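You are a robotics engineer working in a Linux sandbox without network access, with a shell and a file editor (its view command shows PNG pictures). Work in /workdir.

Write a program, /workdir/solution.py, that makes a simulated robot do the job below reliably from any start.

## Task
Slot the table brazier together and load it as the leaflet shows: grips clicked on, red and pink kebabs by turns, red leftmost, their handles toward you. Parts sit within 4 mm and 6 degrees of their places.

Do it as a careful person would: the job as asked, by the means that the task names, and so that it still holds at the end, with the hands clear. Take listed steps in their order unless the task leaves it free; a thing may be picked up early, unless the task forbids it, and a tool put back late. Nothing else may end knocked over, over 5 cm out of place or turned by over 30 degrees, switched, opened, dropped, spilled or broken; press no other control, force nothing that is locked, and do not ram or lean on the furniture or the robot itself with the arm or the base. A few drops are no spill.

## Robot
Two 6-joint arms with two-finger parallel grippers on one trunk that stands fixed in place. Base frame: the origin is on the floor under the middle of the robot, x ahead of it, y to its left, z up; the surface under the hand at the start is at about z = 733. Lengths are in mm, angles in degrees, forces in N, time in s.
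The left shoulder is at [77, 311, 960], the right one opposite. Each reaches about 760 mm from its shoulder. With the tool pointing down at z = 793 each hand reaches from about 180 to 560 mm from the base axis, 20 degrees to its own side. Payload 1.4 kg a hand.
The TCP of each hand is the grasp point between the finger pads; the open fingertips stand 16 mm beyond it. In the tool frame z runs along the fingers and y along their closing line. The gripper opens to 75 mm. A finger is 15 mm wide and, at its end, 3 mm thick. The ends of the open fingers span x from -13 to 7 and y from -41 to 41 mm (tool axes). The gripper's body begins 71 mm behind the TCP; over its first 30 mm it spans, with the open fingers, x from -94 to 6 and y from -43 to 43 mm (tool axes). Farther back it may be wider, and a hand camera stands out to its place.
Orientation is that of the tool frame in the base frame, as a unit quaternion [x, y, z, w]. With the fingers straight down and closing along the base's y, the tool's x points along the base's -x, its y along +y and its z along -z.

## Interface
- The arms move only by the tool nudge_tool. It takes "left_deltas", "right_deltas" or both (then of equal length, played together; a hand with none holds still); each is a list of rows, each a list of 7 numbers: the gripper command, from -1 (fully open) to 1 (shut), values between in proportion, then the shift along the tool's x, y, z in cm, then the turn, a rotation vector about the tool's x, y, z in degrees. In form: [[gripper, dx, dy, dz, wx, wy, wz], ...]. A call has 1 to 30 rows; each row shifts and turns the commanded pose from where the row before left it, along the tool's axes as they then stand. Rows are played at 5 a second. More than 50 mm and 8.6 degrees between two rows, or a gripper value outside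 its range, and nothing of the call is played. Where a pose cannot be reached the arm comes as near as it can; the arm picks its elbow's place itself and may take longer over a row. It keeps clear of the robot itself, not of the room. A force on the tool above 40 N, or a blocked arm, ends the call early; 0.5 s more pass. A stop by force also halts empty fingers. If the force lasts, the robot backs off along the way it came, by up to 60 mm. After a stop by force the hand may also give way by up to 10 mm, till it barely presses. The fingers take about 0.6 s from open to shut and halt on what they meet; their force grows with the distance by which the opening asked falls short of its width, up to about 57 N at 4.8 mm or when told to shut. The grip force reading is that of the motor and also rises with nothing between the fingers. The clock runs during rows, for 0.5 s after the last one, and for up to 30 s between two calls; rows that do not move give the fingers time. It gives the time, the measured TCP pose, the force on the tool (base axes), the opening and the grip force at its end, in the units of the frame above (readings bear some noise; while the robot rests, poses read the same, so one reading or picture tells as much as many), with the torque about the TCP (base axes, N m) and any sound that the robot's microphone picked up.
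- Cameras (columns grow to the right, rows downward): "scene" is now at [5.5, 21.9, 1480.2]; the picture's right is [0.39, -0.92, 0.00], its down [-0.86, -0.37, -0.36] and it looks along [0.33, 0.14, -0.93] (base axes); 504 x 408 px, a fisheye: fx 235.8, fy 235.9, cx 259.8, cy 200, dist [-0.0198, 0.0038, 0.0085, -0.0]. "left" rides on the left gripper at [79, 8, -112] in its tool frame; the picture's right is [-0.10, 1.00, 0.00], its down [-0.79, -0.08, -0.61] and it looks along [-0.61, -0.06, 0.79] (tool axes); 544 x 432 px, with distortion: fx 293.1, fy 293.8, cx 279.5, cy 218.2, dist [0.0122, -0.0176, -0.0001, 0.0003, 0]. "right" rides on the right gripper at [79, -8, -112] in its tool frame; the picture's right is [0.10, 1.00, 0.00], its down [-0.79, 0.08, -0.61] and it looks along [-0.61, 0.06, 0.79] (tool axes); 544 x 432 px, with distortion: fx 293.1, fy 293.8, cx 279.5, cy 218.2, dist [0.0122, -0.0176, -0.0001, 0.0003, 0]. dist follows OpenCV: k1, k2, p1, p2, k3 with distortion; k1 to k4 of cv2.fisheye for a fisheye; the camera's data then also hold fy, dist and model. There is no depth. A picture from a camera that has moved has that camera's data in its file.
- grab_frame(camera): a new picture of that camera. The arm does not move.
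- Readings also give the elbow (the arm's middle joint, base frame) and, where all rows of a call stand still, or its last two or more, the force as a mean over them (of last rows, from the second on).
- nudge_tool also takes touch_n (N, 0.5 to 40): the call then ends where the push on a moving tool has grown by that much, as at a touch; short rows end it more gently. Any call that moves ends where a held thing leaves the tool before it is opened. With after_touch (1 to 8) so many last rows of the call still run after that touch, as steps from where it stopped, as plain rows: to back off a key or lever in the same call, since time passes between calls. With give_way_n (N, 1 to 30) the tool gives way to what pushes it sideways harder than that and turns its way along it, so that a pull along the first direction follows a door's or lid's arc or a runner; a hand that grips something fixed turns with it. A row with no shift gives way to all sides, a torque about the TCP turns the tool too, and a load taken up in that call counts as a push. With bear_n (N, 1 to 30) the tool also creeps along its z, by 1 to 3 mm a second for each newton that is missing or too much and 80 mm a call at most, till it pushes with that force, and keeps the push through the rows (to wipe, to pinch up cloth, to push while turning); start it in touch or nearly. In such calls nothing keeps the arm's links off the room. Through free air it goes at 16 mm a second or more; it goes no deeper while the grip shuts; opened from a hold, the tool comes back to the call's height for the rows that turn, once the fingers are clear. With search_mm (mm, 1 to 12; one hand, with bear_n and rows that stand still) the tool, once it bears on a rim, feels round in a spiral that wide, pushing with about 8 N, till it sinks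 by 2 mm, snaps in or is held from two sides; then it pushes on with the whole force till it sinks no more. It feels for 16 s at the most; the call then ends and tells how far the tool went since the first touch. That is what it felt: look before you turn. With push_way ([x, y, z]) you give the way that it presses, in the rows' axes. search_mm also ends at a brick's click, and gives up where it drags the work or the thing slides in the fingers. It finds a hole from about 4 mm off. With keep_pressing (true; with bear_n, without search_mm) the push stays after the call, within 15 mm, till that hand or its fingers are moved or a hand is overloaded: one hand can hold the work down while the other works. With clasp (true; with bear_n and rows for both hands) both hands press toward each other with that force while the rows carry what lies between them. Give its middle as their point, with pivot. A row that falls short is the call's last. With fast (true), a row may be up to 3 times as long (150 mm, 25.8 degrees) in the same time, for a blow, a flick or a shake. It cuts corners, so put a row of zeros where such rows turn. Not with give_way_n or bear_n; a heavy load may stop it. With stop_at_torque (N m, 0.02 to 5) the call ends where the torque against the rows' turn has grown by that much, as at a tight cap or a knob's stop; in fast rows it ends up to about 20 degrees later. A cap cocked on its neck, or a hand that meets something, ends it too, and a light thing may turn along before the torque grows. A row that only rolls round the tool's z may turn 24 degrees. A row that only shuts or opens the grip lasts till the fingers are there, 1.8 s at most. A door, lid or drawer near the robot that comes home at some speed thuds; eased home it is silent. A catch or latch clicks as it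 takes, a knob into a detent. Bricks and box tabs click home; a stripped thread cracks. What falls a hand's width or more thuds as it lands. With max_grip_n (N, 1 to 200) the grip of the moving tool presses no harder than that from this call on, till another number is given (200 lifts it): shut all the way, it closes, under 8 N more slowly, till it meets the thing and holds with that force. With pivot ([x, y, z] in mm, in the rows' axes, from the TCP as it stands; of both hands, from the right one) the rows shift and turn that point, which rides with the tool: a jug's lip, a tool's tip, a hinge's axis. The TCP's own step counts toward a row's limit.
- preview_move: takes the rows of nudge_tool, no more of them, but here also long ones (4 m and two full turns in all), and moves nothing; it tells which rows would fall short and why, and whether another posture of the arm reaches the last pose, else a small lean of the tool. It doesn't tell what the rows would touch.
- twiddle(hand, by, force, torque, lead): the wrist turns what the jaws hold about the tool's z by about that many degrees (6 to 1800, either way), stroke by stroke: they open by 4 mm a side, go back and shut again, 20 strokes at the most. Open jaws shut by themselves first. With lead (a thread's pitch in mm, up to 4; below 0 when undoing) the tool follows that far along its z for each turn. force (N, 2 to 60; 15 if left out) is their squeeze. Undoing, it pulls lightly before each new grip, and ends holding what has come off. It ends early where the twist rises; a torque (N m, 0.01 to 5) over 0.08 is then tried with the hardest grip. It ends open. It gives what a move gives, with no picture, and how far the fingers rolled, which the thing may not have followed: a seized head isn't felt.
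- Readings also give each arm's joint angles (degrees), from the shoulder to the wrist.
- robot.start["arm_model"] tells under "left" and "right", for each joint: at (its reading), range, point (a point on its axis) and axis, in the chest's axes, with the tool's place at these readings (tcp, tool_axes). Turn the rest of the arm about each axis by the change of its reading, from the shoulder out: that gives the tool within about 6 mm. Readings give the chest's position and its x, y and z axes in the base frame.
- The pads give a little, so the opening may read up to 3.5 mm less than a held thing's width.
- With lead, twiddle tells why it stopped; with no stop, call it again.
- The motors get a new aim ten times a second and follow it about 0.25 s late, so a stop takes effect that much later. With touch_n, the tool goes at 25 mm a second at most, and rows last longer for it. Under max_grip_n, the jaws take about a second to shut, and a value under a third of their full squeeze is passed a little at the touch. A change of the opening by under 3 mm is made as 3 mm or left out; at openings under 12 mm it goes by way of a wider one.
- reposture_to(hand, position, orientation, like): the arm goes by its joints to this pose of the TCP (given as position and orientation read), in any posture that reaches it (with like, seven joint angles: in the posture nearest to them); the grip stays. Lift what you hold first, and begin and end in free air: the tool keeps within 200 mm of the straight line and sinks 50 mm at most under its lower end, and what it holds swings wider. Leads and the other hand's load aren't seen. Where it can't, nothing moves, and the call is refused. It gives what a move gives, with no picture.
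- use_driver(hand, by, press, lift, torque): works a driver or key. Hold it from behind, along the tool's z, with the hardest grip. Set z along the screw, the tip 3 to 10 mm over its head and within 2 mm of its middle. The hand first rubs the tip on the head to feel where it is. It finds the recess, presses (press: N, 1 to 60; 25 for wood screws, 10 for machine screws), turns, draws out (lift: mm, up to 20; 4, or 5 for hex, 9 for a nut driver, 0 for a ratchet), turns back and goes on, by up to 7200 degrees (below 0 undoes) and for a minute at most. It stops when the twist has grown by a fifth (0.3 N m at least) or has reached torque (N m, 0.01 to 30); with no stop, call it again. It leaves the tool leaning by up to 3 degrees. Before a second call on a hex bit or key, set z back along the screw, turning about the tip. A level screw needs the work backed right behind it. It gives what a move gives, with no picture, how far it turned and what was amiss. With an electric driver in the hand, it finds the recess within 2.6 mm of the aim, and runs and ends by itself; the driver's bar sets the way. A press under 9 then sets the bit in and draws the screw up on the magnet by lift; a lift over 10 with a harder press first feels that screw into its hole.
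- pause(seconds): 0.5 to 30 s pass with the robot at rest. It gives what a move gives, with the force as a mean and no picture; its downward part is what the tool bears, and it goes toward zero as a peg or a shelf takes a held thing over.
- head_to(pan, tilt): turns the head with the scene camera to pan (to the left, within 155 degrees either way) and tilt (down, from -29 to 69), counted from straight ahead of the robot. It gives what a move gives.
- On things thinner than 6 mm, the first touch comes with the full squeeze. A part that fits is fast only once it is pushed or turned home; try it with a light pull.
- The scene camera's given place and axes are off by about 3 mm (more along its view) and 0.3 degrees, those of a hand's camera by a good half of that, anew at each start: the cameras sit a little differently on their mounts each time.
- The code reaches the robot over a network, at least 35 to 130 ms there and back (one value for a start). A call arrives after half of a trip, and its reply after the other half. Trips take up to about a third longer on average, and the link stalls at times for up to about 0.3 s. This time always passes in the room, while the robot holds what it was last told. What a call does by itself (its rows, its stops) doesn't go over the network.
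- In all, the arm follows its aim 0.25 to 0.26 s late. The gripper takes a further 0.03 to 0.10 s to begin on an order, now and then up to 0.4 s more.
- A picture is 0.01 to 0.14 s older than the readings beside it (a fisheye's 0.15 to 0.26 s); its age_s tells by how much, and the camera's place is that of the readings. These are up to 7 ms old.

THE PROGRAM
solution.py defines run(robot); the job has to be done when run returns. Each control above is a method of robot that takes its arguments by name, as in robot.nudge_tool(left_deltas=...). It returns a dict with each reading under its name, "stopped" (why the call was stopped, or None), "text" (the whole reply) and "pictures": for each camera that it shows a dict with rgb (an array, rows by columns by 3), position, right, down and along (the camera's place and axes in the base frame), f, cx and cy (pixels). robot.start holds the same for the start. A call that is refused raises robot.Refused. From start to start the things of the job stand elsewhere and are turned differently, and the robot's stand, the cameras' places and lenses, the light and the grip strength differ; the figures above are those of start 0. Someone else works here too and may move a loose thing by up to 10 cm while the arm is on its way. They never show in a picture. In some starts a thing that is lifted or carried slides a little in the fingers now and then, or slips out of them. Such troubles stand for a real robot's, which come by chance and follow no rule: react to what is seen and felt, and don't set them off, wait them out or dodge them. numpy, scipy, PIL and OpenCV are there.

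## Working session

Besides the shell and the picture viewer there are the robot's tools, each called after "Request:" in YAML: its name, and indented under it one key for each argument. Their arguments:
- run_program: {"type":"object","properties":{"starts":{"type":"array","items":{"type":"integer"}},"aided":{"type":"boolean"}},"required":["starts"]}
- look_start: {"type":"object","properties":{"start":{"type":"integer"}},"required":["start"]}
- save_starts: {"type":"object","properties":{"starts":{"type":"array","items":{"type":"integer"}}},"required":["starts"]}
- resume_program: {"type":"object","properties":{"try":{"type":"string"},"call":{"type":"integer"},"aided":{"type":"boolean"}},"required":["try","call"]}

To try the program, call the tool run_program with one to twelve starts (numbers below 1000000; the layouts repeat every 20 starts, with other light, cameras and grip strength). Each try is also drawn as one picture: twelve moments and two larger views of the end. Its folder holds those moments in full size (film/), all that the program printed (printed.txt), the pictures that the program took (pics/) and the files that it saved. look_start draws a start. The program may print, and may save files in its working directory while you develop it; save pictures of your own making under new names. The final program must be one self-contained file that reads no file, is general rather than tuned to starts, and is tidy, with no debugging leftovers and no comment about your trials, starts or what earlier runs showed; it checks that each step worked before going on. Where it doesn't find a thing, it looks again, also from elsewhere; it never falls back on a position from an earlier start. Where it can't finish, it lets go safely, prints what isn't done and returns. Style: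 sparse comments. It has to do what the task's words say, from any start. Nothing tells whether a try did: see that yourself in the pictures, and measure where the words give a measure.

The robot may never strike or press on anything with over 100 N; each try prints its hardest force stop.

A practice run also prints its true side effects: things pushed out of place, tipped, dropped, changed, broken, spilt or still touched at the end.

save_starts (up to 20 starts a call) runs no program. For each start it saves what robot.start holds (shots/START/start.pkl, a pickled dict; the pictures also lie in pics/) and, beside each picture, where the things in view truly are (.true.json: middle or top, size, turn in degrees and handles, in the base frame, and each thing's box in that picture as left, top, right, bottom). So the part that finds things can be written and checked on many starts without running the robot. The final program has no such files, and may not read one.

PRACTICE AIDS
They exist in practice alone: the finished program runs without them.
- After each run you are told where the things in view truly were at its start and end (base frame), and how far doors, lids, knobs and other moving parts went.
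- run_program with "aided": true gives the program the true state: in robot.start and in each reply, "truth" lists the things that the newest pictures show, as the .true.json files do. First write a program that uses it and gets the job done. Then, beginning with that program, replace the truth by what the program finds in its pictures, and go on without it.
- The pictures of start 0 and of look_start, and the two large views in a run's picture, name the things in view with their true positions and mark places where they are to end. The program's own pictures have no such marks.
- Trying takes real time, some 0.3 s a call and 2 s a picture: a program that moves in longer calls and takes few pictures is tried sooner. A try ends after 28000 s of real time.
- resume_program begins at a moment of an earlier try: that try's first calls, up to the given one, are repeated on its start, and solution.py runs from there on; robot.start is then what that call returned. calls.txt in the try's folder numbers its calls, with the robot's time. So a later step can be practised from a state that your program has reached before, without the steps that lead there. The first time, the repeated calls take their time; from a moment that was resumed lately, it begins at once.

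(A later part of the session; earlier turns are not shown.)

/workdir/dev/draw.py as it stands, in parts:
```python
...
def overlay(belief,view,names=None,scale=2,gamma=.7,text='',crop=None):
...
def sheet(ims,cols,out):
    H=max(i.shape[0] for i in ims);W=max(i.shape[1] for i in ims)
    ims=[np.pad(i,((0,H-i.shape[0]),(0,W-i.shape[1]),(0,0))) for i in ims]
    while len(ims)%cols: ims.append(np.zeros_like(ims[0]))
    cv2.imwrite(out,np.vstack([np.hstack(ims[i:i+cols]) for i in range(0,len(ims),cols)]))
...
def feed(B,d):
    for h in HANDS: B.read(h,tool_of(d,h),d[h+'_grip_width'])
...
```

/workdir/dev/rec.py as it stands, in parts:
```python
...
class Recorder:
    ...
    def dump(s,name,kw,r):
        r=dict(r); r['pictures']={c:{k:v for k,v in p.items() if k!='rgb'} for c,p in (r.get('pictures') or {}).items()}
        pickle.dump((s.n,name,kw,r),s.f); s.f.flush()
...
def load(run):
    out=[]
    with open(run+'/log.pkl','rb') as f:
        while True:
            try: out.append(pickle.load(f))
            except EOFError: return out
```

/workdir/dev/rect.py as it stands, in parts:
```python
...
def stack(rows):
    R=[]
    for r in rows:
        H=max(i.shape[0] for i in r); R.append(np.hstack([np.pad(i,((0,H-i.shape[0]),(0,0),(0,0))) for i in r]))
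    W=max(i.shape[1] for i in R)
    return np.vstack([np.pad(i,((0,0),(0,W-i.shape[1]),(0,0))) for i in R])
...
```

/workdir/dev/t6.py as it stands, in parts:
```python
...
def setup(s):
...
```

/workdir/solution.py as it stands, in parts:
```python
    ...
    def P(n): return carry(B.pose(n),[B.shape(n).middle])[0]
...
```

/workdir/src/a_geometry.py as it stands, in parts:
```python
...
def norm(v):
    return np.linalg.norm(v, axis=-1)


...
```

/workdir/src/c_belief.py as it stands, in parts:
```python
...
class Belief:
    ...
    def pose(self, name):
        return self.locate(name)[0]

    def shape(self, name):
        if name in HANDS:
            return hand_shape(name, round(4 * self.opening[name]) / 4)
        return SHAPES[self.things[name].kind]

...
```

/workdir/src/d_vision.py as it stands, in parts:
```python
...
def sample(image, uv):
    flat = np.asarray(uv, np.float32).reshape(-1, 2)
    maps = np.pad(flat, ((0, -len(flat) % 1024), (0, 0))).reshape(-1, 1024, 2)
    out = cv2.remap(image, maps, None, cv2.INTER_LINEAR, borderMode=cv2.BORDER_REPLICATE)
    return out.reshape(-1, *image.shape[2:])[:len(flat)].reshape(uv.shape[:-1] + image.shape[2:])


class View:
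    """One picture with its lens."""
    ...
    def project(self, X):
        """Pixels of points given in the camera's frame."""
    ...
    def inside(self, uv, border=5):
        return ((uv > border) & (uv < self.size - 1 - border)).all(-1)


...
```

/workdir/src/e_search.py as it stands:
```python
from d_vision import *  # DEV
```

```bash
cd /workdir && cat src/f_motion.py solution.py dev/draw.py dev/rec.py dev/t6.py
```

```text
from e_search import *  # DEV


# ---------------------------------------------------------------- motion

class Setback(Exception):
    """A step did not work out; the job looks again and retries."""


PARKED = {hand: shift(170, 540 * SIDE[hand], 1010) @ turn("z", 55 * SIDE[hand]) @ DOWN for hand in HANDS}
ARM_RADII = np.array([55, 55, 55, 50, 48, 45, 42, 40, 38, 36])


def arm_spheres(frames):
    o = [f[..., :3, 3] for f in frames]
    motor = o[4] + 75 * frames[4][..., :3, 2]
    return np.stack([(2 * o[1] + o[2]) / 3, (o[1] + 2 * o[2]) / 3, o[2], (3 * o[2] + o[3]) / 4, (o[2] + o[3]) / 2,
                     (o[2] + 3 * o[3]) / 4, o[3], (o[3] + o[4]) / 2, o[4], motor], -2)


def distance_to(belief, names, points, reach=60.0):
    """Distance from each point to the nearest of the things; exact only below `reach`."""
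    flat = points.reshape(-1, 3).astype(np.float32)
    out = np.full(len(flat), reach, np.float32)
    for name in names:
        s, T = belief.shape(name), inv(belief.pose(name)).astype(np.float32)
        local = flat @ T[:3, :3].T + T[:3, 3]
        near = np.flatnonzero(((local > s.corners.min(0) - reach) & (local < s.corners.max(0) + reach)).all(1))
        if len(near):
            heights = s.planes[:, :3].astype(np.float32) @ local[near].T + s.planes[:, 3:].astype(np.float32)
            ends = np.cumsum(s.counts)
            for a, b in zip(ends - s.counts, ends):
                out[near] = np.minimum(out[near], heights[a:b].max(0))
    return out.reshape(points.shape[:-1])


def clearance(belief, hand, tools, opening=None, ignore=(), loads=None, table=True, reach=40.0):
    """Least distance of the hand, its arm and what it holds from everything else, for each tool pose."""
    if loads is None:
        loads = {name: belief.relative(name, hand)[0] for name in belief.held(hand)}
    shape = hand_shape(hand, round(belief.opening[hand] if opening is None else opening))
    skin = np.vstack([shape.skin] + [carry(T, belief.shape(name).skin) for name, T in loads.items()])
    points = carry(tools, skin)
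    names = [n for n in list(belief.things) + [OTHER[hand]] if n not in ignore and n not in belief.held(hand)
             and n not in loads]
    least = distance_to(belief, names, points, reach).min(-1)
    if table:
        least = np.minimum(least, points[..., 2].min(-1) - TABLE)
    sparse = points[..., ::6, :]
    least = np.minimum(least, norm(sparse[..., :2] - (-10, 0)).min(-1) - 90)
    own = arm_spheres(chain(hand, backward(hand, tools)[0]))
    other = arm_spheres(chain(OTHER[hand], backward(OTHER[hand], belief.pose(OTHER[hand]))[0]))
    least = np.minimum(least, (distance_to(belief, names, own, 100.0) - ARM_RADII).min(-1))
    least = np.minimum(least, (norm(sparse[..., None, :] - other) - ARM_RADII).min((-1, -2)))
    return np.minimum(least, (norm(own[..., None, :] - other) - ARM_RADII - ARM_RADII[:, None]).min((-1, -2)))


def effort(hand, a, b):
    """Roughly the seconds that a move between two sets of joint angles takes."""
    A, B = forward(hand, a), forward(hand, b)
    return np.maximum(norm(A[..., :3, 3] - B[..., :3, 3]) / 200, norm(a - b) / 45)


def plan_path(belief, hand, goal, margin=22.0, ignore=()):
    """Motor angles from here to the goal by a lazy roadmap search, or None."""
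    start = belief.joints[hand]
    ends = belief.true_tool(hand, np.array([start, goal]))
    room = clearance(belief, hand, ends, ignore=ignore)

    def free(joints):
        tools = belief.true_tool(hand, joints)
        away = norm(tools[:, None, :3, 3] - ends[:, :3, 3])
        needed = np.minimum(margin, (room - 2.5 + 0.12 * away).min(1))
        return clearance(belief, hand, tools, ignore=ignore, reach=margin + 5) >= needed

    def joined(a, b):
        path = np.linspace(a, b, int(effort(hand, a, b) * 12) + 3)[1:-1]
        return free(path[::3]).all() and free(path).all()

    if joined(start, goal):
        return [goal]
    rng = np.random.default_rng(1)
    for count in (60, 250):
        share = np.r_[np.zeros(4), np.ones(4), np.clip(rng.uniform(-0.2, 1.2, count), 0, 1)]
        offsets = np.c_[rng.normal(-20, 50, count), rng.normal(0, 50, count), rng.uniform(0, 220, count)]
        offsets = np.vstack([np.outer([30, 60, 100, 150] * 2, UP), offsets])
        tilts = np.vstack([np.zeros((8, 6)), np.c_[np.zeros((count, 3)), rng.normal(0, count / 15 + 8, (count, 3))]])
        tools = shift(*offsets.T) @ belief.true_tool(hand, start + share[:, None] * (goal - start)) @ from_vector(tilts)
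        nodes, spare = belief.solve(hand, tools)
        nodes = nodes[spare > 2]
        nodes = np.vstack([start, goal, nodes[free(nodes)] if len(nodes) else nodes])
        cost = effort(hand, nodes[:, None], nodes[None]) + 0.3
        cost[0, 1] = cost[1, 0] = np.inf
        checked = set()
        while len(checked) < 150:
            length, before = dijkstra(np.where(np.isfinite(cost), cost, 0), indices=1, return_predecessors=True)
            if not np.isfinite(length[0]):
                break
            route = [0]
            while route[-1] != 1:
                route.append(before[route[-1]])
            for i, j in zip(route, route[1:]):
                if (i, j) not in checked:
                    checked.add((i, j))
                    if not joined(nodes[i], nodes[j]):
                        cost[i, j] = cost[j, i] = np.inf
                        break
            else:
                return list(nodes[route[1:]])
    return None


class Rig:
    """The robot's arms and cameras, tied to the belief."""

    def __init__(self, robot):
        self.robot, self.belief = robot, Belief()
        self.tool, self.command, self.asked, self.lead = {}, {}, {}, {}
        self.take(robot.start)
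        for hand in HANDS:
            self.command[hand], self.asked[hand], self.lead[hand] = self.tool[hand], 75.0, np.zeros(6)

    def take(self, reply):
        self.reply = reply
        for hand in HANDS:
            T = shift(*reply[hand + "_position"])
            T[:3, :3] = Rotation.from_quat(reply[hand + "_orientation"]).as_matrix()
            self.tool[hand] = T
            self.belief.read(hand, T, reply[hand + "_grip_width"])
        return reply

    def picture(self, camera):
        picture = self.robot.grab_frame(camera=camera)["pictures"][camera]
        if camera not in self.belief.mounts:
            C = frame(picture["right"], picture["down"], picture["along"], picture["position"])
            C[:3, :3] = Rotation.from_matrix(C[:3, :3]).as_matrix()
            if camera in HANDS:
                C = inv(self.tool[camera]) @ C
                if norm(C[:3, 3] - CAMERA_PLACE[camera]) < 4:
                    C[:3, 3] = CAMERA_PLACE[camera]
            self.belief.mounts[camera] = C
        return View(camera, picture)

    def play(self, hand, poses, rest=1, **options):
        """Sends the commanded poses as rows. Returns why the move was stopped, or None."""
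        poses = np.concatenate([[self.command[hand]], poses] + [poses[-1:]] * rest)
        steps = to_vector(inv(poses[:-1]) @ poses[1:]) * (0.1, 0.1, 0.1, 1, 1, 1)
        rows = np.c_[np.full(len(steps), 1 - self.asked[hand] / 37.5), steps].tolist()
        for k in range(0, len(rows), 30):
            reply = self.take(self.robot.nudge_tool(**{hand + "_deltas": rows[k:k + 30]}, **options))
            if reply["stopped"]:
                self.command[hand] = forward(hand, self.belief.joints[hand] + self.lead[hand])
                return reply["stopped"]
        self.command[hand] = poses[-1]
        return None

    def follow(self, hand, path, speed=220.0, **options):
        """Moves through motor angles, at `speed` mm/s at most."""
        knots = [backward(hand, self.command[hand])[0]] + [joints + self.lead[hand] for joints in path]
        dense = np.vstack([np.linspace(a, b, 30)[k > 0:] for k, (a, b) in enumerate(zip(knots, knots[1:]))])
        tools = forward(hand, dense)
        far, angle = gap(tools[:-1], tools[1:])
        rows = np.r_[0, np.cumsum(np.maximum(far / (speed / 5), angle / min(7.5, speed / 15)) + 1e-6)]
        steps = np.ones(int(rows[-1]) + 1)
        if len(steps) > 2:
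            steps = np.r_[0.5, steps, 0.4]
        marks = np.cumsum(steps) * rows[-1] / steps.sum()
        poses = forward(hand, np.column_stack([np.interp(marks, rows, column) for column in dense.T]))
        return self.play(hand, poses, **options)

    def settle(self, hand, T, within=1.0, tries=3):
        """Takes out what the soft joints leave between the tool and T."""
        for _ in range(tries):
            far, angle = gap(self.belief.pose(hand), T)
            if max(far, 3 * angle) < within:
                break
            lead = backward(hand, self.command[hand])[0] - self.belief.joints[hand]
            self.lead[hand] = np.clip(lead, -3, 3)
            if self.follow(hand, [self.belief.solve(hand, T)[0]], 60):
                raise Setback("the hand met something")

    def go(self, hand, T, within=None, margin=22.0, ignore=()):
        """Free move around everything."""
        goal, spare = self.belief.solve(hand, T)
        path = plan_path(self.belief, hand, goal, margin, ignore) if spare > 0 else None
        if path is None:
            raise Setback("no way there")
        if self.follow(hand, path, 180 if self.belief.held(hand) else 230):
            raise Setback("the move was stopped")
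        if within:
            self.settle(hand, T, within)

    def glide(self, hand, T, speed=80.0, within=None, **options):
        """Straight move. Returns why it was stopped, or None."""
        A = self.belief.pose(hand)
        step = to_vector(inv(A) @ T)
        shares = np.linspace(0, 1, int(norm(step[:3]) / 25 + norm(step[3:]) / 8) + 2)[1:]
        path, spare = self.belief.solve(hand, A @ from_vector(shares[:, None] * step))
        if spare.min() < -1:
            raise Setback("out of reach")
        stopped = self.follow(hand, list(path), speed, **options)
        if within and not stopped:
            self.settle(hand, T, within)
        return stopped

    def jaws(self, hand, opening, force=200):
        self.asked[hand] = float(np.clip(opening, 0, 75))
        self.play(hand, self.command[hand][None], rest=0, max_grip_n=force)
        return self.belief.opening[hand]
import sys; sys.path[:0]=['/workdir/src','/workdir/dev']
from f_motion import *
from draw import true_pose
from rec import Recorder
import pickle
def run(robot):
    robot=Recorder(robot); R=Rig(robot); B=R.belief
    for i,t in enumerate(robot.start['truth']):
        k,T=true_pose(t); B.put(k+str(i),k,T,[1]*6)
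    base=B.pose(B.named('base')[0])[:3,3]
    B.put('leaflet','leaflet',shift(base[0]+120,base[1],TABLE)@turn('z',-90),[1]*6)
    for h in HANDS: R.go(h,PARKED[h])
    R.take(robot.head_to(pan=0,tilt=58))
    shots=[]
    def shot(c):
        p=robot.grab_frame(camera=c); shots.append((c,p['pictures'][c],{k:v for k,v in R.reply.items() if k!='pictures'},p.get('truth'),dict(R.command)))
    shot('scene')
    rng=np.random.default_rng(3)
    def P(n): return carry(B.pose(n),[B.shape(n).middle])[0]
    for h in HANDS:
        Bs=B.pose(B.named('base')[0]); s=SIDE[h]
        pts=[base]*5+list(carry(Bs,[[-122*s*np.sign(-Bs[1,0]),y,10] for y in(-80,80,-80,80)]))
        if h=='left': pts+=[P(n) for n in B.named('grate')*2+B.named('briquette')+B.named('end_plate')*2+B.named('side_plate')]
        else: pts+=[P(n) for n in B.named('grip')*3+B.named('red_kebab')+B.named('pink_kebab')[:2]+B.named('briquette')]
        for i,p in enumerate(pts):
            n=400; Rm=turn('z',rng.uniform(-110,110,n))@turn('y',rng.uniform(-45,20,n))@turn('x',rng.normal(0,15,n))@DOWN
            d=330 if i<5 else 235
            v=Rm[:,:3,:3]@[-np.sin(.33),0,np.cos(.33)]
            Rm[:,:3,3]=p-d*v-Rm[:,:3,:3]@np.array(CAMERA_PLACE[h],float)
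            a,sp=B.solve(h,Rm); ok=np.flatnonzero(sp>5)[:40]
            if not len(ok): continue
            ok=ok[clearance(B,h,Rm[ok])>30]
            if not len(ok): continue
            k=ok[np.argmin(effort(h,B.joints[h],a[ok[:3]]))]
            try: R.go(h,Rm[k],margin=30)
            except Setback as e: print(i,e); continue
            shot(h)
        R.go(h,PARKED[h],margin=30)
    pickle.dump((robot.start,shots),open('shots.pkl','wb')); print(len(shots),R.reply['clock'])
import sys; sys.path.insert(0,'/workdir/src')
from d_vision import *
def overlay(belief,view,names=None,scale=2,gamma=.7,text='',crop=None):
    names=names or list(belief.things)+([view.camera] if view.camera in HANDS else [])
    im=cv2.resize(view.rgb[:,:,::-1],None,fx=scale,fy=scale,interpolation=cv2.INTER_CUBIC)
    im=(255*(np.clip(im,0,255)/255.)**gamma).astype('u1')
    E=visible_edges(belief,view,names)
    if E is not None:
        for p,c in zip(E.uv,E.contrast):
            cv2.circle(im,tuple(np.round(((p+.5)*scale-.5)*16).astype(int)),int(12+3*scale),(0,255,0) if norm(c) else (255,255,0),-1,cv2.LINE_AA,4)
    if view.camera in HANDS: im=np.ascontiguousarray(im[::-1,::-1])
    if crop is not None: im=np.ascontiguousarray(im[int(crop[1]*scale):int(crop[3]*scale),int(crop[0]*scale):int(crop[2]*scale)])
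    for i,t in enumerate(text.split('\n')): cv2.putText(im,t,(5,16+16*i),0,.5,(0,0,0),3); cv2.putText(im,t,(5,16+16*i),0,.5,(0,255,255),1)
    return im
def sheet(ims,cols,out):
    H=max(i.shape[0] for i in ims);W=max(i.shape[1] for i in ims)
    ims=[np.pad(i,((0,H-i.shape[0]),(0,W-i.shape[1]),(0,0))) for i in ims]
    while len(ims)%cols: ims.append(np.zeros_like(ims[0]))
    cv2.imwrite(out,np.vstack([np.hstack(ims[i:i+cols]) for i in range(0,len(ims),cols)]))
def tool_of(d,h):
    T=shift(*d[h+'_position']); T[:3,:3]=Rotation.from_quat(d[h+'_orientation']).as_matrix(); return T
def feed(B,d):
    for h in HANDS: B.read(h,tool_of(d,h),d[h+'_grip_width'])
def mounts(B,d):
    for c,p in d['pictures'].items():
        C=frame(p['right'],p['down'],p['along'],p['position']); U,_,V=np.linalg.svd(C[:3,:3]); C[:3,:3]=U@V
        if c in HANDS:
            C=inv(tool_of(d,c))@C; C[:3,3]=CAMERA_PLACE[c]
        B.mounts[c]=C
KIND={'brazier base':'base','brazier end plate':'end_plate','notched side plate':'side_plate','coal grate':'grate','charcoal briquette':'briquette','wooden carrying grip':'grip','lamb cube kebab':'red_kebab','minced kebab':'pink_kebab'}
def true_pose(t):
    k=KIND[t['name']]; T=shift(*t['centre'])@turn('z',t['yaw'])@turn('x',t['tilt'])
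    if 'kebab' in k: T=T@turn('z',90)
    return k,T@shift(*-SHAPES[k].middle)
import pickle,copy,os,time
class Recorder:
    "wraps the robot; logs calls and replies"
    def __init__(s,robot):
        s.r=robot; s.start=robot.start; s.Refused=robot.Refused; s.n=0; s.npic=0; s.f=open('log.pkl','ab'); s.truth=robot.start.get('truth')
        s.dump('start',{},robot.start)
    def dump(s,name,kw,r):
        r=dict(r); r['pictures']={c:{k:v for k,v in p.items() if k!='rgb'} for c,p in (r.get('pictures') or {}).items()}
        pickle.dump((s.n,name,kw,r),s.f); s.f.flush()
    def __getattr__(s,name):
        f=getattr(s.r,name)
        def g(**kw):
            s.n+=1; r=f(**kw); s.dump(name,kw,r)
            if r.get('truth') is not None: s.truth=r['truth']
            return r
        return g
def load(run):
    out=[]
    with open(run+'/log.pkl','rb') as f:
        while True:
            try: out.append(pickle.load(f))
            except EOFError: return out
from draw import *
import pickle,sys,time
np.set_printoptions(precision=2,suppress=True,linewidth=170)
def setup(s):
    start,shots=pickle.load(open(f'/workdir/runs/008_start{s}/shots.pkl','rb'))
    B=Belief(); feed(B,start); mounts(B,start); p=shots[0][1]; mounts(B,dict(pictures=dict(scene=p)))
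    for i,t in enumerate(start['truth']):
        k,T=true_pose(t); sg=[.5,.5,.2,.05,.05,.4]
        if 'plate' in k: sg=[.5,.5,.3,.5,.2,.4]
        if k in('base','grate','briquette','grip'): T[2,3]+=TABLE-carry(T,SHAPES[k].corners)[:,2].min()
        if t['tilt']>45: sg=[.5,.5,.5,.4,.4,.4]
        if 'kebab' in k: sg=[1,.5,.5,3,1,.4]
        B.put(k+str(i),k,T,sg)
    sp=min(B.named('side_plate'),key=lambda n:B.pose(n)[0,3])
    B.put('rack','rack',shift(*B.pose(sp)[:2,3],TABLE)@turn('z',-90),[1]*6)
    kb=B.named('red_kebab','pink_kebab')
    B.put('tray','tray',shift(*np.mean([carry(B.pose(n),[[-35,0,0]])[0] for n in kb],0)[:2],TABLE)@turn('z',heading(B.pose(kb[0]))),[.5,.5,.3,.1,.1,.4])
    return B,shots
if __name__=='__main__':
  for s in map(int,sys.argv[1:]):
    B,shots=setup(s); keep=[]
    for i,(c,p,rep,_,_) in enumerate(shots):
        feed(B,rep); v=View(c,p)
        if c in HANDS and i%1==0 and sum(k[0]==c for k in keep)<4: fit(B,v,[c])
        names=[n for n in B.things if n!='rack']
        E=visible_edges(B,v,names); out=[]
        w=np.bincount(E.owner,E.count*np.where(norm(E.contrast)>0,1,.3),len(names))
        if sum(k[0]==c for k in keep)<2: r=fit(B,v,[n for n in names if B.things[n].kind in('base','grate','briquette','end_plate')]); out.append(f'ALL {r.quality:.2f}')
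        for k in np.argsort(-w):
            if w[k]<3: break
            n=names[k]; r=fit(B,v,[n])
            out.append(f'{n[:2]+n[3]}{n[-1]} {r.seen:.0f}/{r.quality*100:.0f}/{getattr(r,"step",0):.1f}')
        print(i,c[0],' '.join(out[:7]))
        keep.append((c,p,pickle.dumps(B)))
    for h in HANDS: print(h,*[B.value(h,p) for p in ARM_ERRORS if p!='play'])
    print(B.value('scene','mount'))
    print({n[:2]+n[-1]:B.value(n).round(1).tolist() for n in B.things})
    pickle.dump(keep,open(f'/workdir/v/keep{s}.pk','wb'))
```

```bash
cd /workdir/dev && python3 t6.py 2 | cut -c1-170 | head -60; cat > v1.py <<'E'
from draw import *
import pickle,sys
s=sys.argv[1]; keep=pickle.load(open(f'/workdir/v/keep{s}.pk','rb'))
ims=[]
for i in map(int,sys.argv[2:]):
    c,p,b=keep[i]; B=pickle.loads(b); ims.append(overlay(B,View(c,p),scale=1.8,text=str(i)))
sheet(ims,2,'/workdir/v/o.png')
E
python3 v1.py 2 0 2 7 10
```

```text
0 s ALL 0.86 grt5 66/94/0.3 en_3 13/48/0.2 bae0 11/93/1.0 en_1 14/69/0.3 brq6 8/92/0.5 brq7 7/87/0.3
1 l ALL 0.86 brq6 21/96/0.6 bae0 12/75/0.5 re_0 14/34/0.9 brq7 8/89/0.3 pik9 13/30/0.9 re_8 12/70/2.1
2 l ALL 0.77 bae0 12/42/0.7 brq7 15/98/0.4 brq6 16/98/0.2 re_8 12/64/0.6 re_0 12/75/1.4 pik1 9/39/0.7
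3 l brq6 21/96/0.8 brq7 15/77/0.4 bae0 11/69/1.3 pik3 10/60/0.6 pik9 11/46/0.5 pik1 8/81/1.6 re_0 11/64/0.3
4 l bae0 17/43/1.6 brq6 13/96/0.5 re_8 13/70/0.5 re_0 11/71/0.3 sie2 16/94/2.4 sie4 8/50/0.5 brq7 6/81/0.4
5 l bae0 18/84/1.5 brq6 14/99/1.4 re_8 11/66/1.2 re_0 11/61/0.9 pik9 9/60/0.5 grp4 5/78/0.7 tryy 10/30/0.2
6 l grt5 31/65/1.0 bae0 22/79/1.3 sie4 25/70/1.9 sie2 41/80/1.2 en_3 7/2/0.0 en_1 9/95/1.2
7 l en_3 33/29/0.9 bae0 10/100/1.0 en_1 20/17/0.8
8 l grt5 55/83/1.1 bae0 23/43/1.2 sie2 45/85/2.1 sie4 36/88/1.4 en_3 8/17/0.4
9 l en_3 21/30/0.7 en_1 22/64/1.0 bae0 10/58/1.9
10 l grt5 144/79/1.9 sie2 56/85/1.1 sie4 23/71/0.6 en_1 9/98/1.6
11 l grt5 151/81/2.6 sie2 58/87/1.0 sie4 33/81/1.0 en_3 12/17/0.7 en_1 15/92/1.9 bae0 6/52/0.1
12 l grt5 38/66/4.4 brq6 22/37/1.0 bae0 18/47/0.5 brq7 11/37/0.1
13 l brq6 23/95/4.6 grt5 19/91/1.0 brq7 20/75/1.2 pik9 23/37/1.5 re_0 20/55/1.5 re_8 18/63/1.0 bae0 9/41/1.0
14 l grt5 39/56/2.7 en_3 31/26/0.8 en_1 38/64/2.3 sie2 40/97/1.3 sie4 31/83/0.6
15 l en_3 50/28/1.3 en_1 31/61/1.5
16 l en_1 43/82/3.4 grt5 25/83/2.5 en_3 30/37/1.8 sie4 47/89/0.9 sie2 41/93/0.5
17 l en_3 42/31/1.5
18 l grt5 74/84/1.7 sie4 52/83/0.7 sie2 69/89/0.7 en_1 22/97/0.8 bae0 7/74/1.1
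19 l sie4 64/82/1.4 sie2 79/80/1.3 en_1 30/96/1.4 en_3 9/27/0.2 bae0 6/40/0.4
20 r ALL 0.64 grt5 22/71/0.2 bae0 18/73/0.5 sie4 35/65/0.8 en_1 20/74/0.2 en_3 12/22/0.4 sie2 23/59/0.5
21 r ALL 0.51 grt5 17/52/0.7 bae0 18/67/0.6 en_1 24/49/0.3 en_3 13/26/0.4 sie4 28/63/0.3 sie2 18/46/0.2
22 r grt5 41/61/2.3 bae0 15/23/0.8 en_3 17/19/0.7 brq6 17/20/0.3 en_1 15/42/0.6 sie4 18/36/0.8
23 r grt5 86/46/1.5 bae0 18/26/0.8 en_3 21/18/0.8 brq6 8/15/0.1 sie2 12/38/0.2 en_1 6/8/0.1
24 r grt5 21/57/1.3 bae0 13/34/0.3 brq6 16/27/0.5 sie2 22/52/0.5 en_1 8/19/0.1 en_3 6/30/0.2 sie4 12/27/0.1
25 r bae0 21/85/2.6 brq7 20/41/0.5 brq6 12/82/2.1 en_3 8/2/0.2 grp4 7/33/0.4
26 r bae0 25/41/0.6 grt5 7/65/0.9 brq6 12/29/0.1
27 r bae0 20/83/1.9 brq7 17/25/0.7 brq6 17/59/2.4 tryy 10/20/0.4
28 r bae0 18/44/1.3 en_3 9/11/0.4 grt5 10/54/1.8 sie2 16/40/0.5 tryy 10/40/0.9
29 r brq7 27/93/2.4 re_2 16/67/0.5 pik1 17/60/0.7 grp5 14/78/2.6 re_8 12/55/0.3 grp4 10/12/0.1 pik3 11/73/0.4
30 r pik1 18/16/0.4 re_2 18/21/1.1 grp5 12/26/0.9 pik3 14/56/2.2 grp4 10/63/0.6 tryy 22/30/0.6
31 r grt5 17/57/1.0 pik9 21/39/0.4 brq7 16/85/1.9 re_0 21/32/2.1 grp4 15/81/0.7 brq6 13/95/0.9 re_8 17/49/0.5
32 r pik1 17/45/1.6 grp5 9/25/0.1 pik9 9/41/1.4 pik3 8/34/0.6 tryy 22/49/1.8 re_2 8/16/0.5 re_0 5/34/0.3
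33 r brq7 20/89/1.8 pik9 18/27/0.7 re_0 16/27/0.3 grp4 13/36/0.2 re_8 17/37/0.9 bae0 7/50/0.7 tryy 17/25/0.2
34 r grp5 16/47/1.2 pik3 17/40/0.9 re_2 14/19/0.6 pik1 13/47/1.1 re_8 11/35/0.5 grp4 11/73/0.4 bae0 7/15/0.1
35 r pik9 30/56/1.9 re_0 27/66/1.4 re_8 23/51/0.9 brq7 19/94/3.6 grp4 12/56/1.6 bae0 6/49/0.5 tryy 17/50/0.6
36 r pik9 26/52/1.1 pik3 24/50/1.9 re_0 22/55/1.2 brq7 15/10/0.8 re_8 14/49/0.3 grp4 9/31/0.1 bae0 6/39/0.5
37 r pik1 26/56/2.4 re_2 24/59/1.2 pik3 14/42/1.4 grp5 11/100/1.4 tryy 28/51/1.7 pik9 10/45/0.4 grp4 6/60/0.5
38 r grt5 28/50/1.2 pik9 24/48/2.4 re_0 22/57/0.4 re_8 20/23/0.4 pik3 19/66/1.2 bae0 9/37/0.2 brq6 11/100/0.8
39 r pik1 15/40/0.8 tryy 11/48/0.9
40 r grt5 47/58/1.6 brq6 23/25/0.6 en_3 17/21/1.0 brq7 17/18/0.6 bae0 11/70/1.7
41 r brq7 25/80/3.5 re_8 19/32/0.6 bae0 11/48/1.5 brq6 9/47/0.6 re_0 14/42/0.5 grp4 5/43/0.3 tryy 15/53/0.8
left [-0.54 -0.24 -0.55  0.26  3.19  1.3 ] [-0.01  0.12 -0.36  0.01] [ 2.72 -7.16  1.85] [ 0.88  0.56 -1.61 -0.03  0.06  0.15]
right [ 0.33  0.29  0.47  0.28 -0.47  1.3 ] [-0.04 -0.37  1.59  0.41] [-2.97 -4.01  1.9 ] [-1.81  0.8   1.64  0.22 -0.21  0.01]
[ 1.4   0.76  3.96 -0.41  0.1  -0.15]
{'ba0': [-0.1, 0.3, 0.6, 0.0, -0.1, 0.2], 'en1': [-0.2, 0.1, -1.0, -0.3, 0.2, -0.1], 'si2': [-0.4, -0.3, 0.1, -0.7, 0.2, 0.0], 'en3': [0.1, 0.2, 0.1, -0.1, 0.0, -0.0], 's
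```

View /workdir/v/o.png

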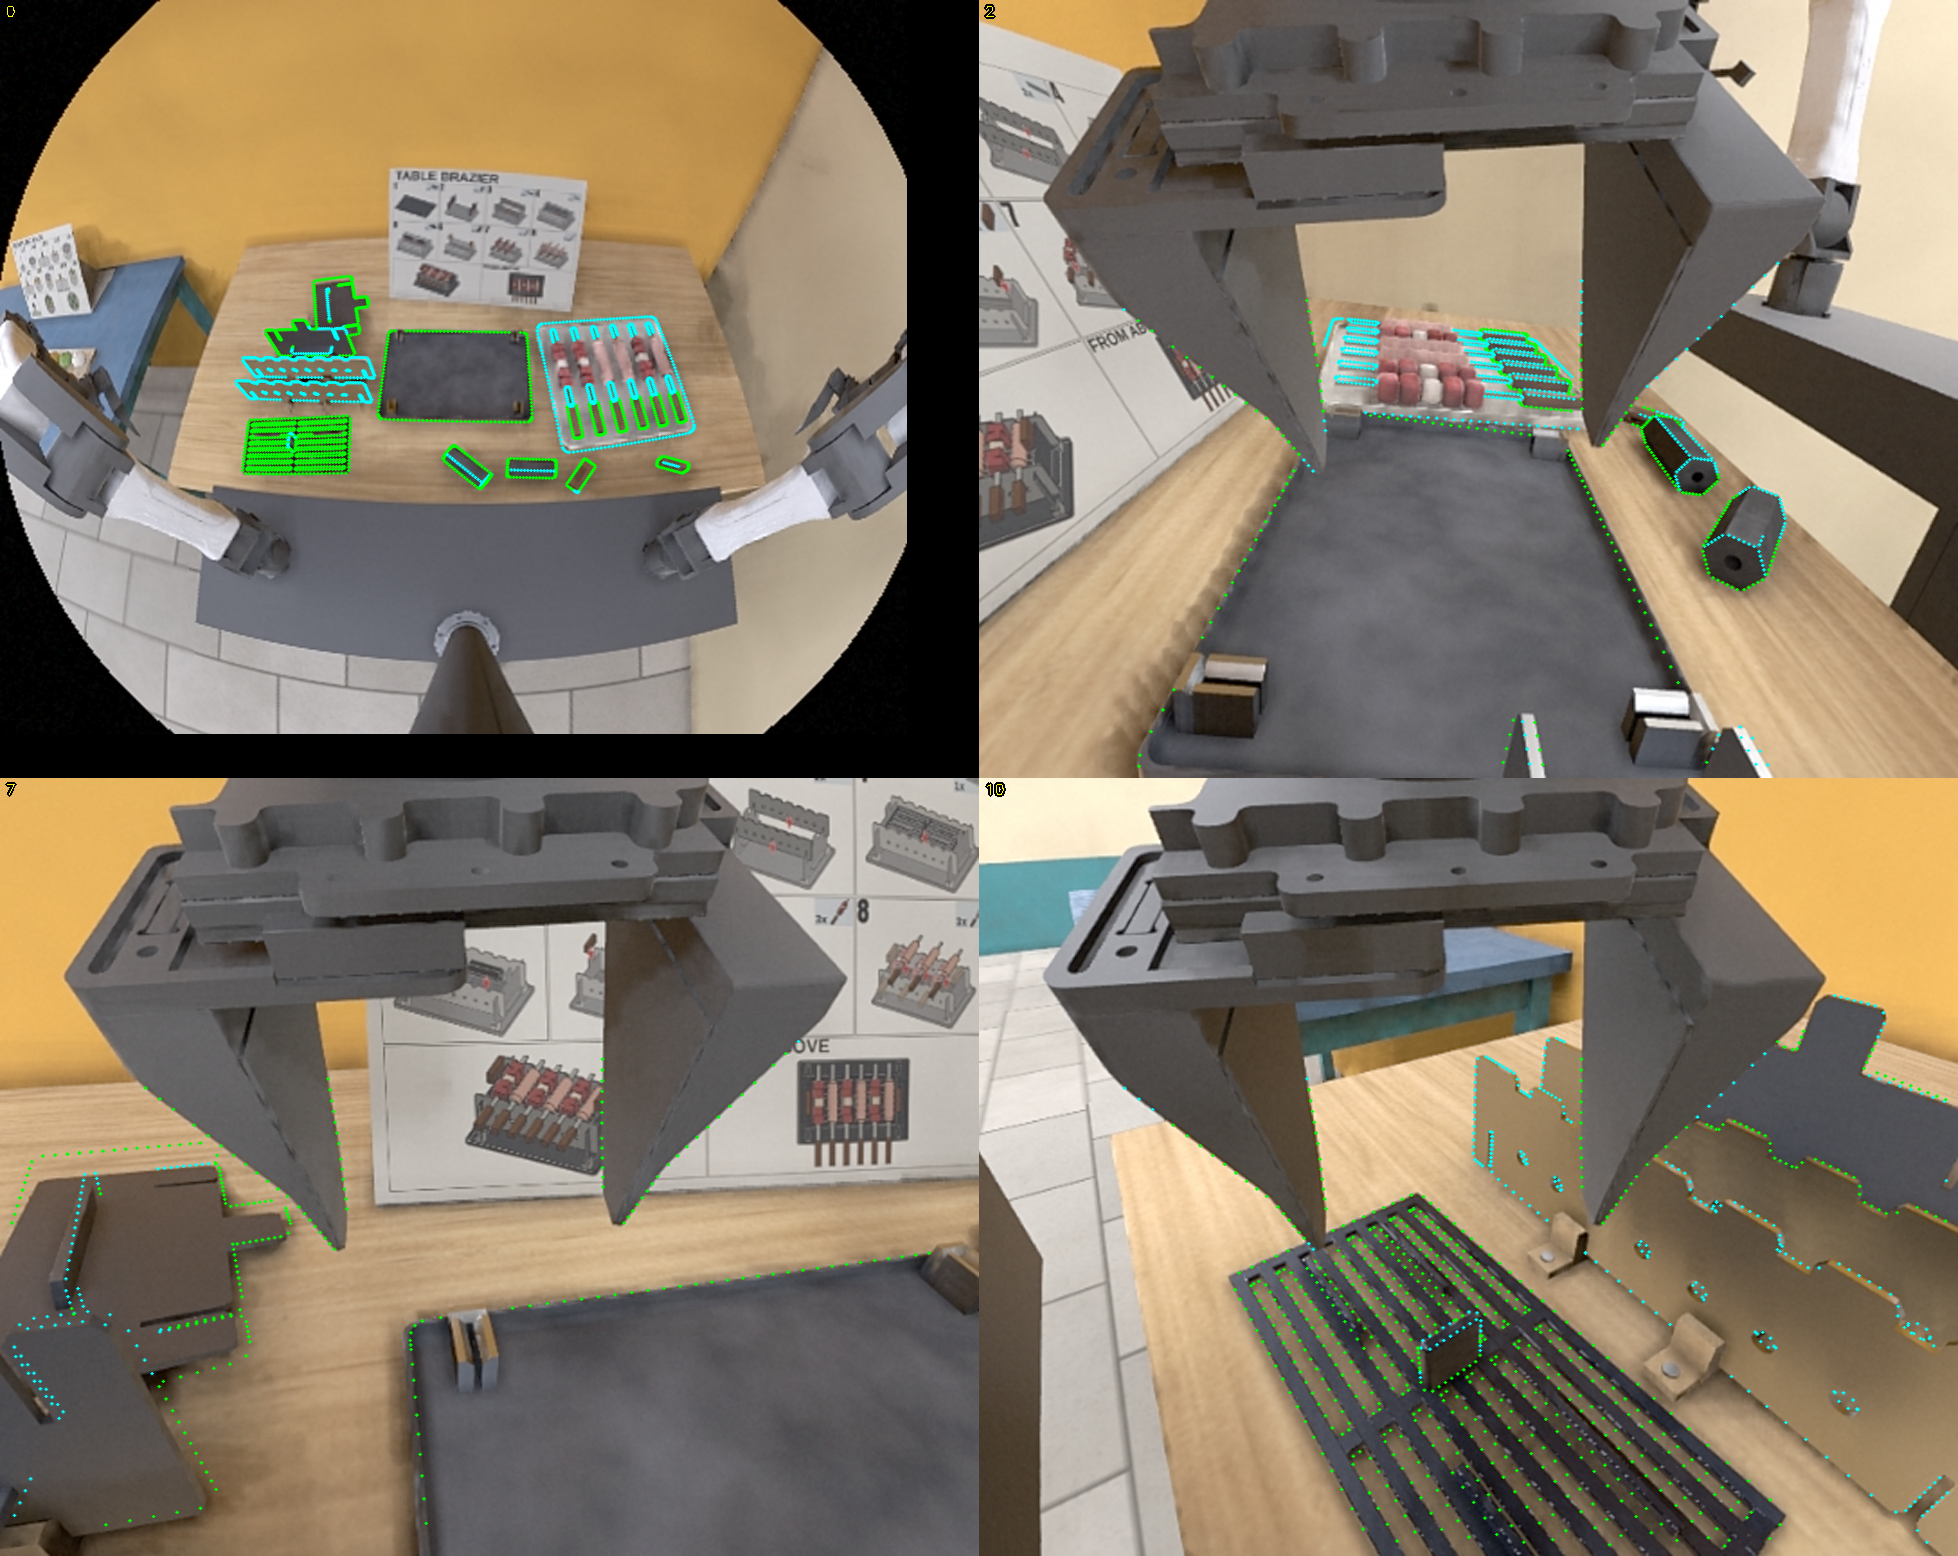

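```bash
cd /workdir/dev && cat sfm.py; cat rect.py; cat t5.py
```

```text
import sys,glob; sys.path.insert(0,'/workdir/dev')
from lib0 import *
from scipy.optimize import least_squares
from scipy.sparse import lil_matrix
fs=sorted(glob.glob(sys.argv[1]+'/s_*.pkl'))
D=[pickle.load(open(f,'rb')) for f in fs]
masks={}
for h in('left','right'):
    st=np.array([cv2.GaussianBlur(d['pic']['rgb'],(0,0),1.5).max(2) for d in D if d['cam']==h])
    m=(np.percentile(st,92,axis=0)<135).astype(np.uint8)
    m=cv2.dilate(m,np.ones((13,13)))
    masks[h]=(1-m)*255
sift=cv2.SIFT_create(contrastThreshold=0.012,edgeThreshold=8)
F=[]
for d in D:
    p=d['pic']; g=cv2.cvtColor(p['rgb'],cv2.COLOR_RGB2GRAY)
    k,de=sift.detectAndCompute(g,masks[d['cam']])
    K=np.array([[p['f'],0,p['cx']],[0,p['fy'],p['cy']],[0,0,1]])
    xy=cv2.undistortPoints(np.array([a.pt for a in k]).reshape(-1,1,2)-0.25,K,p['dist']).reshape(-1,2)
    de=np.sqrt(de/de.sum(1,keepdims=True))
    F.append((xy,de))
C=[T(np.array([d['pic'][a] for a in('right','down','along')]).T,d['pic']['position']) for d in D]
for c in C:
    U,_,V=np.linalg.svd(c[:3,:3]); c[:3,:3]=U@V
par={}
def find(a):
    while par.setdefault(a,a)!=a: a=par[a]
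    return a
bf=cv2.BFMatcher()
for i in range(len(D)):
    for j in range(i):
        m=bf.knnMatch(F[i][1],F[j][1],k=2)
        m=[a for a,b in m if a.distance<0.8*b.distance]
        if len(m)<8: continue
        a=F[i][0][[x.queryIdx for x in m]]; b=F[j][0][[x.trainIdx for x in m]]
        ra=np.c_[a,np.ones(len(a))]@C[i][:3,:3].T; rb=np.c_[b,np.ones(len(a))]@C[j][:3,:3].T
        t=C[i][:3,3]-C[j][:3,3]; n=np.cross(t,ra); n/=np.linalg.norm(n,axis=1)[:,None]
        ok=np.abs((n*rb).sum(1)/np.linalg.norm(rb,axis=1))<0.15
        if ok.sum()<10: continue
        E,inl=cv2.findEssentialMat(a[ok],b[ok],np.eye(3),cv2.RANSAC,0.999,1/293)
        if inl is None or inl.sum()<12: continue
        for x,o in zip([x for x,o in zip(m,ok) if o],inl.ravel()):
            if o: par[find((i,x.queryIdx))]=find((j,x.trainIdx))
tr={}
for k in list(par): tr.setdefault(find(k),[]).append(k)
obs=[];P=[]
for t in tr.values():
    if len(set(a for a,_ in t))<len(t): continue
    A=np.zeros((3,3));b=np.zeros(3)
    for i,k in t:
        r=C[i][:3,:3]@np.r_[F[i][0][k],1]; r/=np.linalg.norm(r); M=np.eye(3)-np.outer(r,r); A+=M;b+=M@C[i][:3,3]
    if np.linalg.eigvalsh(A)[0]<0.01: continue
    X=np.linalg.solve(A,b)
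    if min((X-C[i][:3,3])@C[i][:3,2] for i,_ in t)<80: continue
    for i,k in t: obs.append((i,len(P),*F[i][0][k]))
    P.append(X)
obs=np.array(obs);P=np.array(P);ci=obs[:,0].astype(int);pi=obs[:,1].astype(int)
print(len(P),len(obs),np.bincount(ci,minlength=len(D)))
C0=np.array(C);C=C0.copy();n=len(D)
import scipy.sparse as sp, scipy.sparse.linalg as sl
def skew(v):
    S=np.zeros(v.shape[:-1]+(3,3));S[...,0,1]=-v[...,2];S[...,0,2]=v[...,1];S[...,1,2]=-v[...,0]
    return S-np.swapaxes(S,-1,-2)
for it in range(60):
    R=C[ci,:3,:3];d=P[pi]-C[ci,:3,3];Xc=np.einsum('nji,nj->ni',R,d)
    r=(Xc[:,:2]/Xc[:,2:]-obs[:,2:])*293
    Jp=np.zeros((len(r),2,3));Jp[:,0,0]=Jp[:,1,1]=293/Xc[:,2];Jp[:,:,2]=-293*Xc[:,:2]/Xc[:,2:]**2
    Jw=Jp@np.swapaxes(R,1,2)
    s=max(0.5,10*0.85**it);e=np.linalg.norm(r,axis=1);w=1/(1+(e/s)**2)/s
    J=np.concatenate([-Jw,Jw@skew(d),Jw],2)*w[:,None,None]
    cols=np.c_[ci[:,None]*6+np.arange(6),6*n+pi[:,None]*3+np.arange(3)]
    Js=sp.csr_matrix((J.ravel(),(np.repeat(np.arange(2*len(r)),9),np.repeat(cols,2,0).ravel())),shape=(2*len(r),6*n+3*len(P)))
    pw=np.r_[np.tile([1/8]*3+[1/0.06]*3,n),np.full(3*len(P),0.01)]**2
    pr=np.r_[np.concatenate([np.r_[C[i,:3,3]-C0[i,:3,3],logR(C[i,:3,:3]@C0[i,:3,:3].T)] for i in range(n)]),np.zeros(3*len(P))]
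    dx=sl.spsolve((Js.T@Js+sp.diags(pw)).tocsc(),-Js.T@(r*w[:,None]).ravel()-pw*pr)
    for i in range(n): C[i,:3,3]+=dx[6*i:6*i+3];C[i,:3,:3]=rv(dx[6*i+3:6*i+6])@C[i,:3,:3]
    P+=dx[6*n:].reshape(-1,3)
print(np.median(e),(e<1).mean())
for i in range(n):
    print(fs[i].split('/')[-1],D[i]['cam'],((ci==i)&(e<1)).sum(),(C[i,:3,3]-C0[i,:3,3]).round(1),np.degrees(logR(C[i,:3,:3]@C0[i,:3,:3].T)).round(2))
g=np.bincount(pi,e<1)>=3
print(np.histogram(P[g,2],np.arange(700,780,4)))
pickle.dump((fs,C,P[g]),open(sys.argv[1]+'/sfm.pk','wb'))
import sys; sys.path.insert(0,'/workdir/dev')
from lib0 import *
def proj(p,C,X):
    Xc=(X-C[:3,3])@C[:3,:3]; x=Xc[...,0]/Xc[...,2];y=Xc[...,1]/Xc[...,2]; r=x*x+y*y
    k1,k2,p1,p2,k3=p['dist']; f=1+k1*r+k2*r*r
    return np.stack([(x*f+2*p1*x*y+p2*(r+2*x*x))*p['f']+p['cx'],(y*f+2*p2*x*y+p1*(r+2*y*y))*p['fy']+p['cy']],-1)
def ray(p,C,uv):
    K=np.array([[p['f'],0,p['cx']],[0,p['fy'],p['cy']],[0,0,1]])
    xy=cv2.undistortPoints(np.array(uv,float).reshape(-1,1,2),K,p['dist']).reshape(-1,2)
    return np.c_[xy,np.ones(len(xy))]@C[:3,:3].T
def rect(p,C,o,u,v,ur,vr,s=5,gamma=0.7,tick=10,label=''):
    a=np.arange(ur[0],ur[1],1/s);b=np.arange(vr[1],vr[0],-1/s)
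    X=np.array(o,float)+a[None,:,None]*np.array(u)+b[:,None,None]*np.array(v)
    uv=proj(p,C,X).astype(np.float32)
    im=cv2.remap(p['rgb'][:,:,::-1],uv[...,0],uv[...,1],cv2.INTER_CUBIC)
    im=(255*(im/255.)**gamma).astype(np.uint8)
    for x in range(int(np.ceil(ur[0]/tick))*tick,int(ur[1]),tick):
        px=int(round((x-ur[0])*s))
        if x%(2*tick)==0: cv2.putText(im,str(x),(px-10,12),0,0.4,(0,255,255),1)
        for y in range(int(np.ceil(vr[0]/tick))*tick,int(vr[1]),tick):
            py=int(round((vr[1]-y)*s)); cv2.circle(im,(px,py),1,(0,255,0) if (x and y) else (0,0,255),-1)
    for y in range(int(np.ceil(vr[0]/tick))*tick,int(vr[1]),tick):
        cv2.putText(im,str(y),(2,int((vr[1]-y)*s)+4),0,0.4,(0,255,255),1)
    cv2.putText(im,label,(30,30),0,0.5,(255,0,255),1)
    return im
def stack(rows):
    R=[]
    for r in rows:
        H=max(i.shape[0] for i in r); R.append(np.hstack([np.pad(i,((0,H-i.shape[0]),(0,0),(0,0))) for i in r]))
    W=max(i.shape[1] for i in R)
    return np.vstack([np.pad(i,((0,0),(0,W-i.shape[1]),(0,0))) for i in R])
def load(run):
    fs,C,P=pickle.load(open(run+'/sfm.pk','rb'))
    g=P[(abs(P[:,2]-729)<6)&(P[:,1]>100)]
    for it in range(5):
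        c=g.mean(0); n=np.linalg.svd(g-c)[2][2]; n*=np.sign(n[2]); e=(g-c)@n; g=g[abs(e)<max(0.5,2*e.std())]
    A=T(rv(np.cross(n,[0,0,1]))); A[:3,3]=[c[0],c[1],733]-A[:3,:3]@c
    return {f.split('s_')[-1][:2]:(pickle.load(open(f,'rb'))['pic'],A@c_) for f,c_ in zip(fs,C)}
def load5():
    V=load('/workdir/runs/005_start14')
    A=T(Rz(0.6),[337,403,0])@T(None,[-345,-409,0])
    return {k:(p,A@c) for k,(p,c) in V.items()}
from draw import *
import pickle
np.set_printoptions(precision=2,suppress=True,linewidth=170)
for s in (2,9,18):
    start,shots=pickle.load(open(f'/workdir/runs/008_start{s}/shots.pkl','rb'))
    for h in HANDS:
        S=[x for x in shots if x[0]==h]
        A=np.array([backward(h,tool_of(x[2],h))[0] for x in S]); C=np.array([backward(h,x[4][h])[0] for x in S])
        e=(A-C)[1:]; sg=np.sign(np.diff(C,axis=0))
        co=[np.linalg.lstsq(np.c_[np.ones(len(e)),sg[:,j]],e[:,j],rcond=None)[0] for j in range(6)]
        co=np.array(co); res=e-co[:,0]-co[:,1]*sg
        Cg=np.array([frame(x[1]['right'],x[1]['down'],x[1]['along'],x[1]['position']) for x in S])
        M=to_vector(inv(np.array([tool_of(x[2],h) for x in S]))@Cg)
        W=Cg[:,:3,3]-carry(np.array([tool_of(x[2],h) for x in S]),[CAMERA_PLACE[h]])[:,0]
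        print(s,h,'mean',co[:,0],'fric',co[:,1],'res',res.std(0),'tcp err',norm(forward(h,A)[:,:3,3]-forward(h,C)[:,:3,3]).mean().round(1),'\n      cam std',M.std(0),'world',W.mean(0),W.std(0))
```

```bash
cd /workdir/dev && cat > sfm2.py <<'E'
"reference camera poses from table texture (rectified SIFT, points on the table plane)"
from t6 import *
import scipy.sparse as sp, scipy.sparse.linalg as sl
def rays(v,uv):
    K=np.array([[v.focal[0],0,v.centre[0]],[0,v.focal[1],v.centre[1]],[0,0,1]])
    return cv2.undistortPoints(np.array(uv,float).reshape(-1,1,2),K,v.dist[:5]).reshape(-1,2)
def skew(v):
    S=np.zeros(v.shape[:-1]+(3,3));S[...,0,1]=-v[...,2];S[...,0,2]=v[...,1];S[...,1,2]=-v[...,0]
    return S-np.swapaxes(S,-1,-2)
s=int(sys.argv[1]); B,shots=setup(s)
keep=pickle.load(open(f'/workdir/v/keep{s}.pk','rb'))
views=[View(c,p) for c,p,*_ in shots[1:]]
C0=np.array([pickle.loads(b).pose((c,'mount')) for c,p,b in keep[1:]])
gx,gy=np.meshgrid(np.arange(200,860,.8),np.arange(-650,650,.8)); X=np.stack([gx,gy,gx*0+TABLE],-1)
sift=cv2.SIFT_create(contrastThreshold=0.004,edgeThreshold=14)
F=[]
for v,C,sh in zip(views,C0,shots[1:]):
    feed(B,sh[2])
    Xc=(X-C[:3,3])@C[:3,:3]; uv=v.project(Xc); ok=v.inside(uv,3)&(Xc[...,2]>50)&(norm(Xc)<520)
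    im=sample(v.rgb,uv); L=np.log(cv2.GaussianBlur(im,(0,0),1)+8)
    wood=ok&(L[...,0]-L[...,2]>.25)&(L[...,0]-L[...,1]<.3)&(L[...,0]>4.6)&(L[...,0]-L[...,2]<.8)
    wood=cv2.erode(wood.astype('u1'),np.ones((11,11)))*255
    g=np.log(im.mean(2)+8); g=np.clip(128+500*(g-cv2.GaussianBlur(g,(0,0),12)),0,255).astype('u1')
    k,de=sift.detectAndCompute(g,wood)
    if not k: F.append(None); continue
    p=np.array([a.pt for a in k])-.25; W=np.c_[200+.8*p[:,0],-650+.8*p[:,1],np.full(len(p),TABLE)]
    Xc=(W-C[:3,3])@C[:3,:3]
    F.append((Xc[:,:2]/Xc[:,2:],np.sqrt(de/de.sum(1,keepdims=True)),W[:,:2]))
par={}
def find(a):
    while par.setdefault(a,a)!=a: a=par[a]
    return a
n=len(views)
for i in range(n):
    for j in range(i):
        if F[i] is None or F[j] is None or min(len(F[i][1]),len(F[j][1]))<5: continue
        d=2-2*F[i][1]@F[j][1].T; d[norm(F[i][2][:,None]-F[j][2][None])>45]=9
        o=np.argpartition(d,1,1)[:,:2]; r=np.arange(len(d)); ok=(d[r,o[:,0]]<.7*d[r,o[:,1]])&(d[r,o[:,0]]<.35)
        a,b=r[ok],o[ok,0]
        if len(a)<10: continue
        H,inl=cv2.findHomography(F[i][2][a],F[j][2][b],cv2.RANSAC,1.2)
        if inl is None or inl.sum()<10: continue
        for x,y in zip(a[inl[:,0]>0],b[inl[:,0]>0]): par[find((i,x))]=find((j,y))
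tr={}
for k in list(par): tr.setdefault(find(k),[]).append(k)
obs=[];P=[]
for t in tr.values():
    if len(set(a for a,_ in t))<len(t): continue
    for i,k in t: obs.append((i,len(P),*F[i][0][k]))
    P.append(np.r_[np.mean([F[i][2][k] for i,k in t],0),TABLE])
obs=np.array(obs);P=np.array(P);ci=obs[:,0].astype(int);pi=obs[:,1].astype(int)
print(len(P),len(obs),np.bincount(ci,minlength=n))
pickle.dump((C0,obs,P),open(f'/workdir/v/feat{s}.pk','wb'))
E
for s in 2 9 18; do python3 t6.py $s >/dev/null; time python3 sfm2.py $s; done
```

```text
5894 18407 [715 673 744 601 763 298 436 262 448 288 319 672 661 970 745 726 818 284 329 385 334 622 776 637 727 241 378 348 335 159 153 315 130 376  99  72 170 235 277 435 451]
4671 13184 [289 534 344 528 460 360 645 314 593 143 224 345 495 195 261 383 306 247 395 261 180 259 251   0 253 104 817 369 252 246 653 205 472 445 138  94  73 270 781]
2631 7409 [247 207  39 245  84 193  16 158   0 310 175 318 484 218 181 331 201 136 153 134 147 169 375  95 358  49 403 250 242 160 379 136 170 124  19  73  36 159 235]
real	1m10.911s
user	1m56.456s
sys	0m5.156s

real	1m38.424s
user	2m30.348s
sys	0m8.876s

real	1m0.392s
user	1m38.269s
sys	0m3.848s
```

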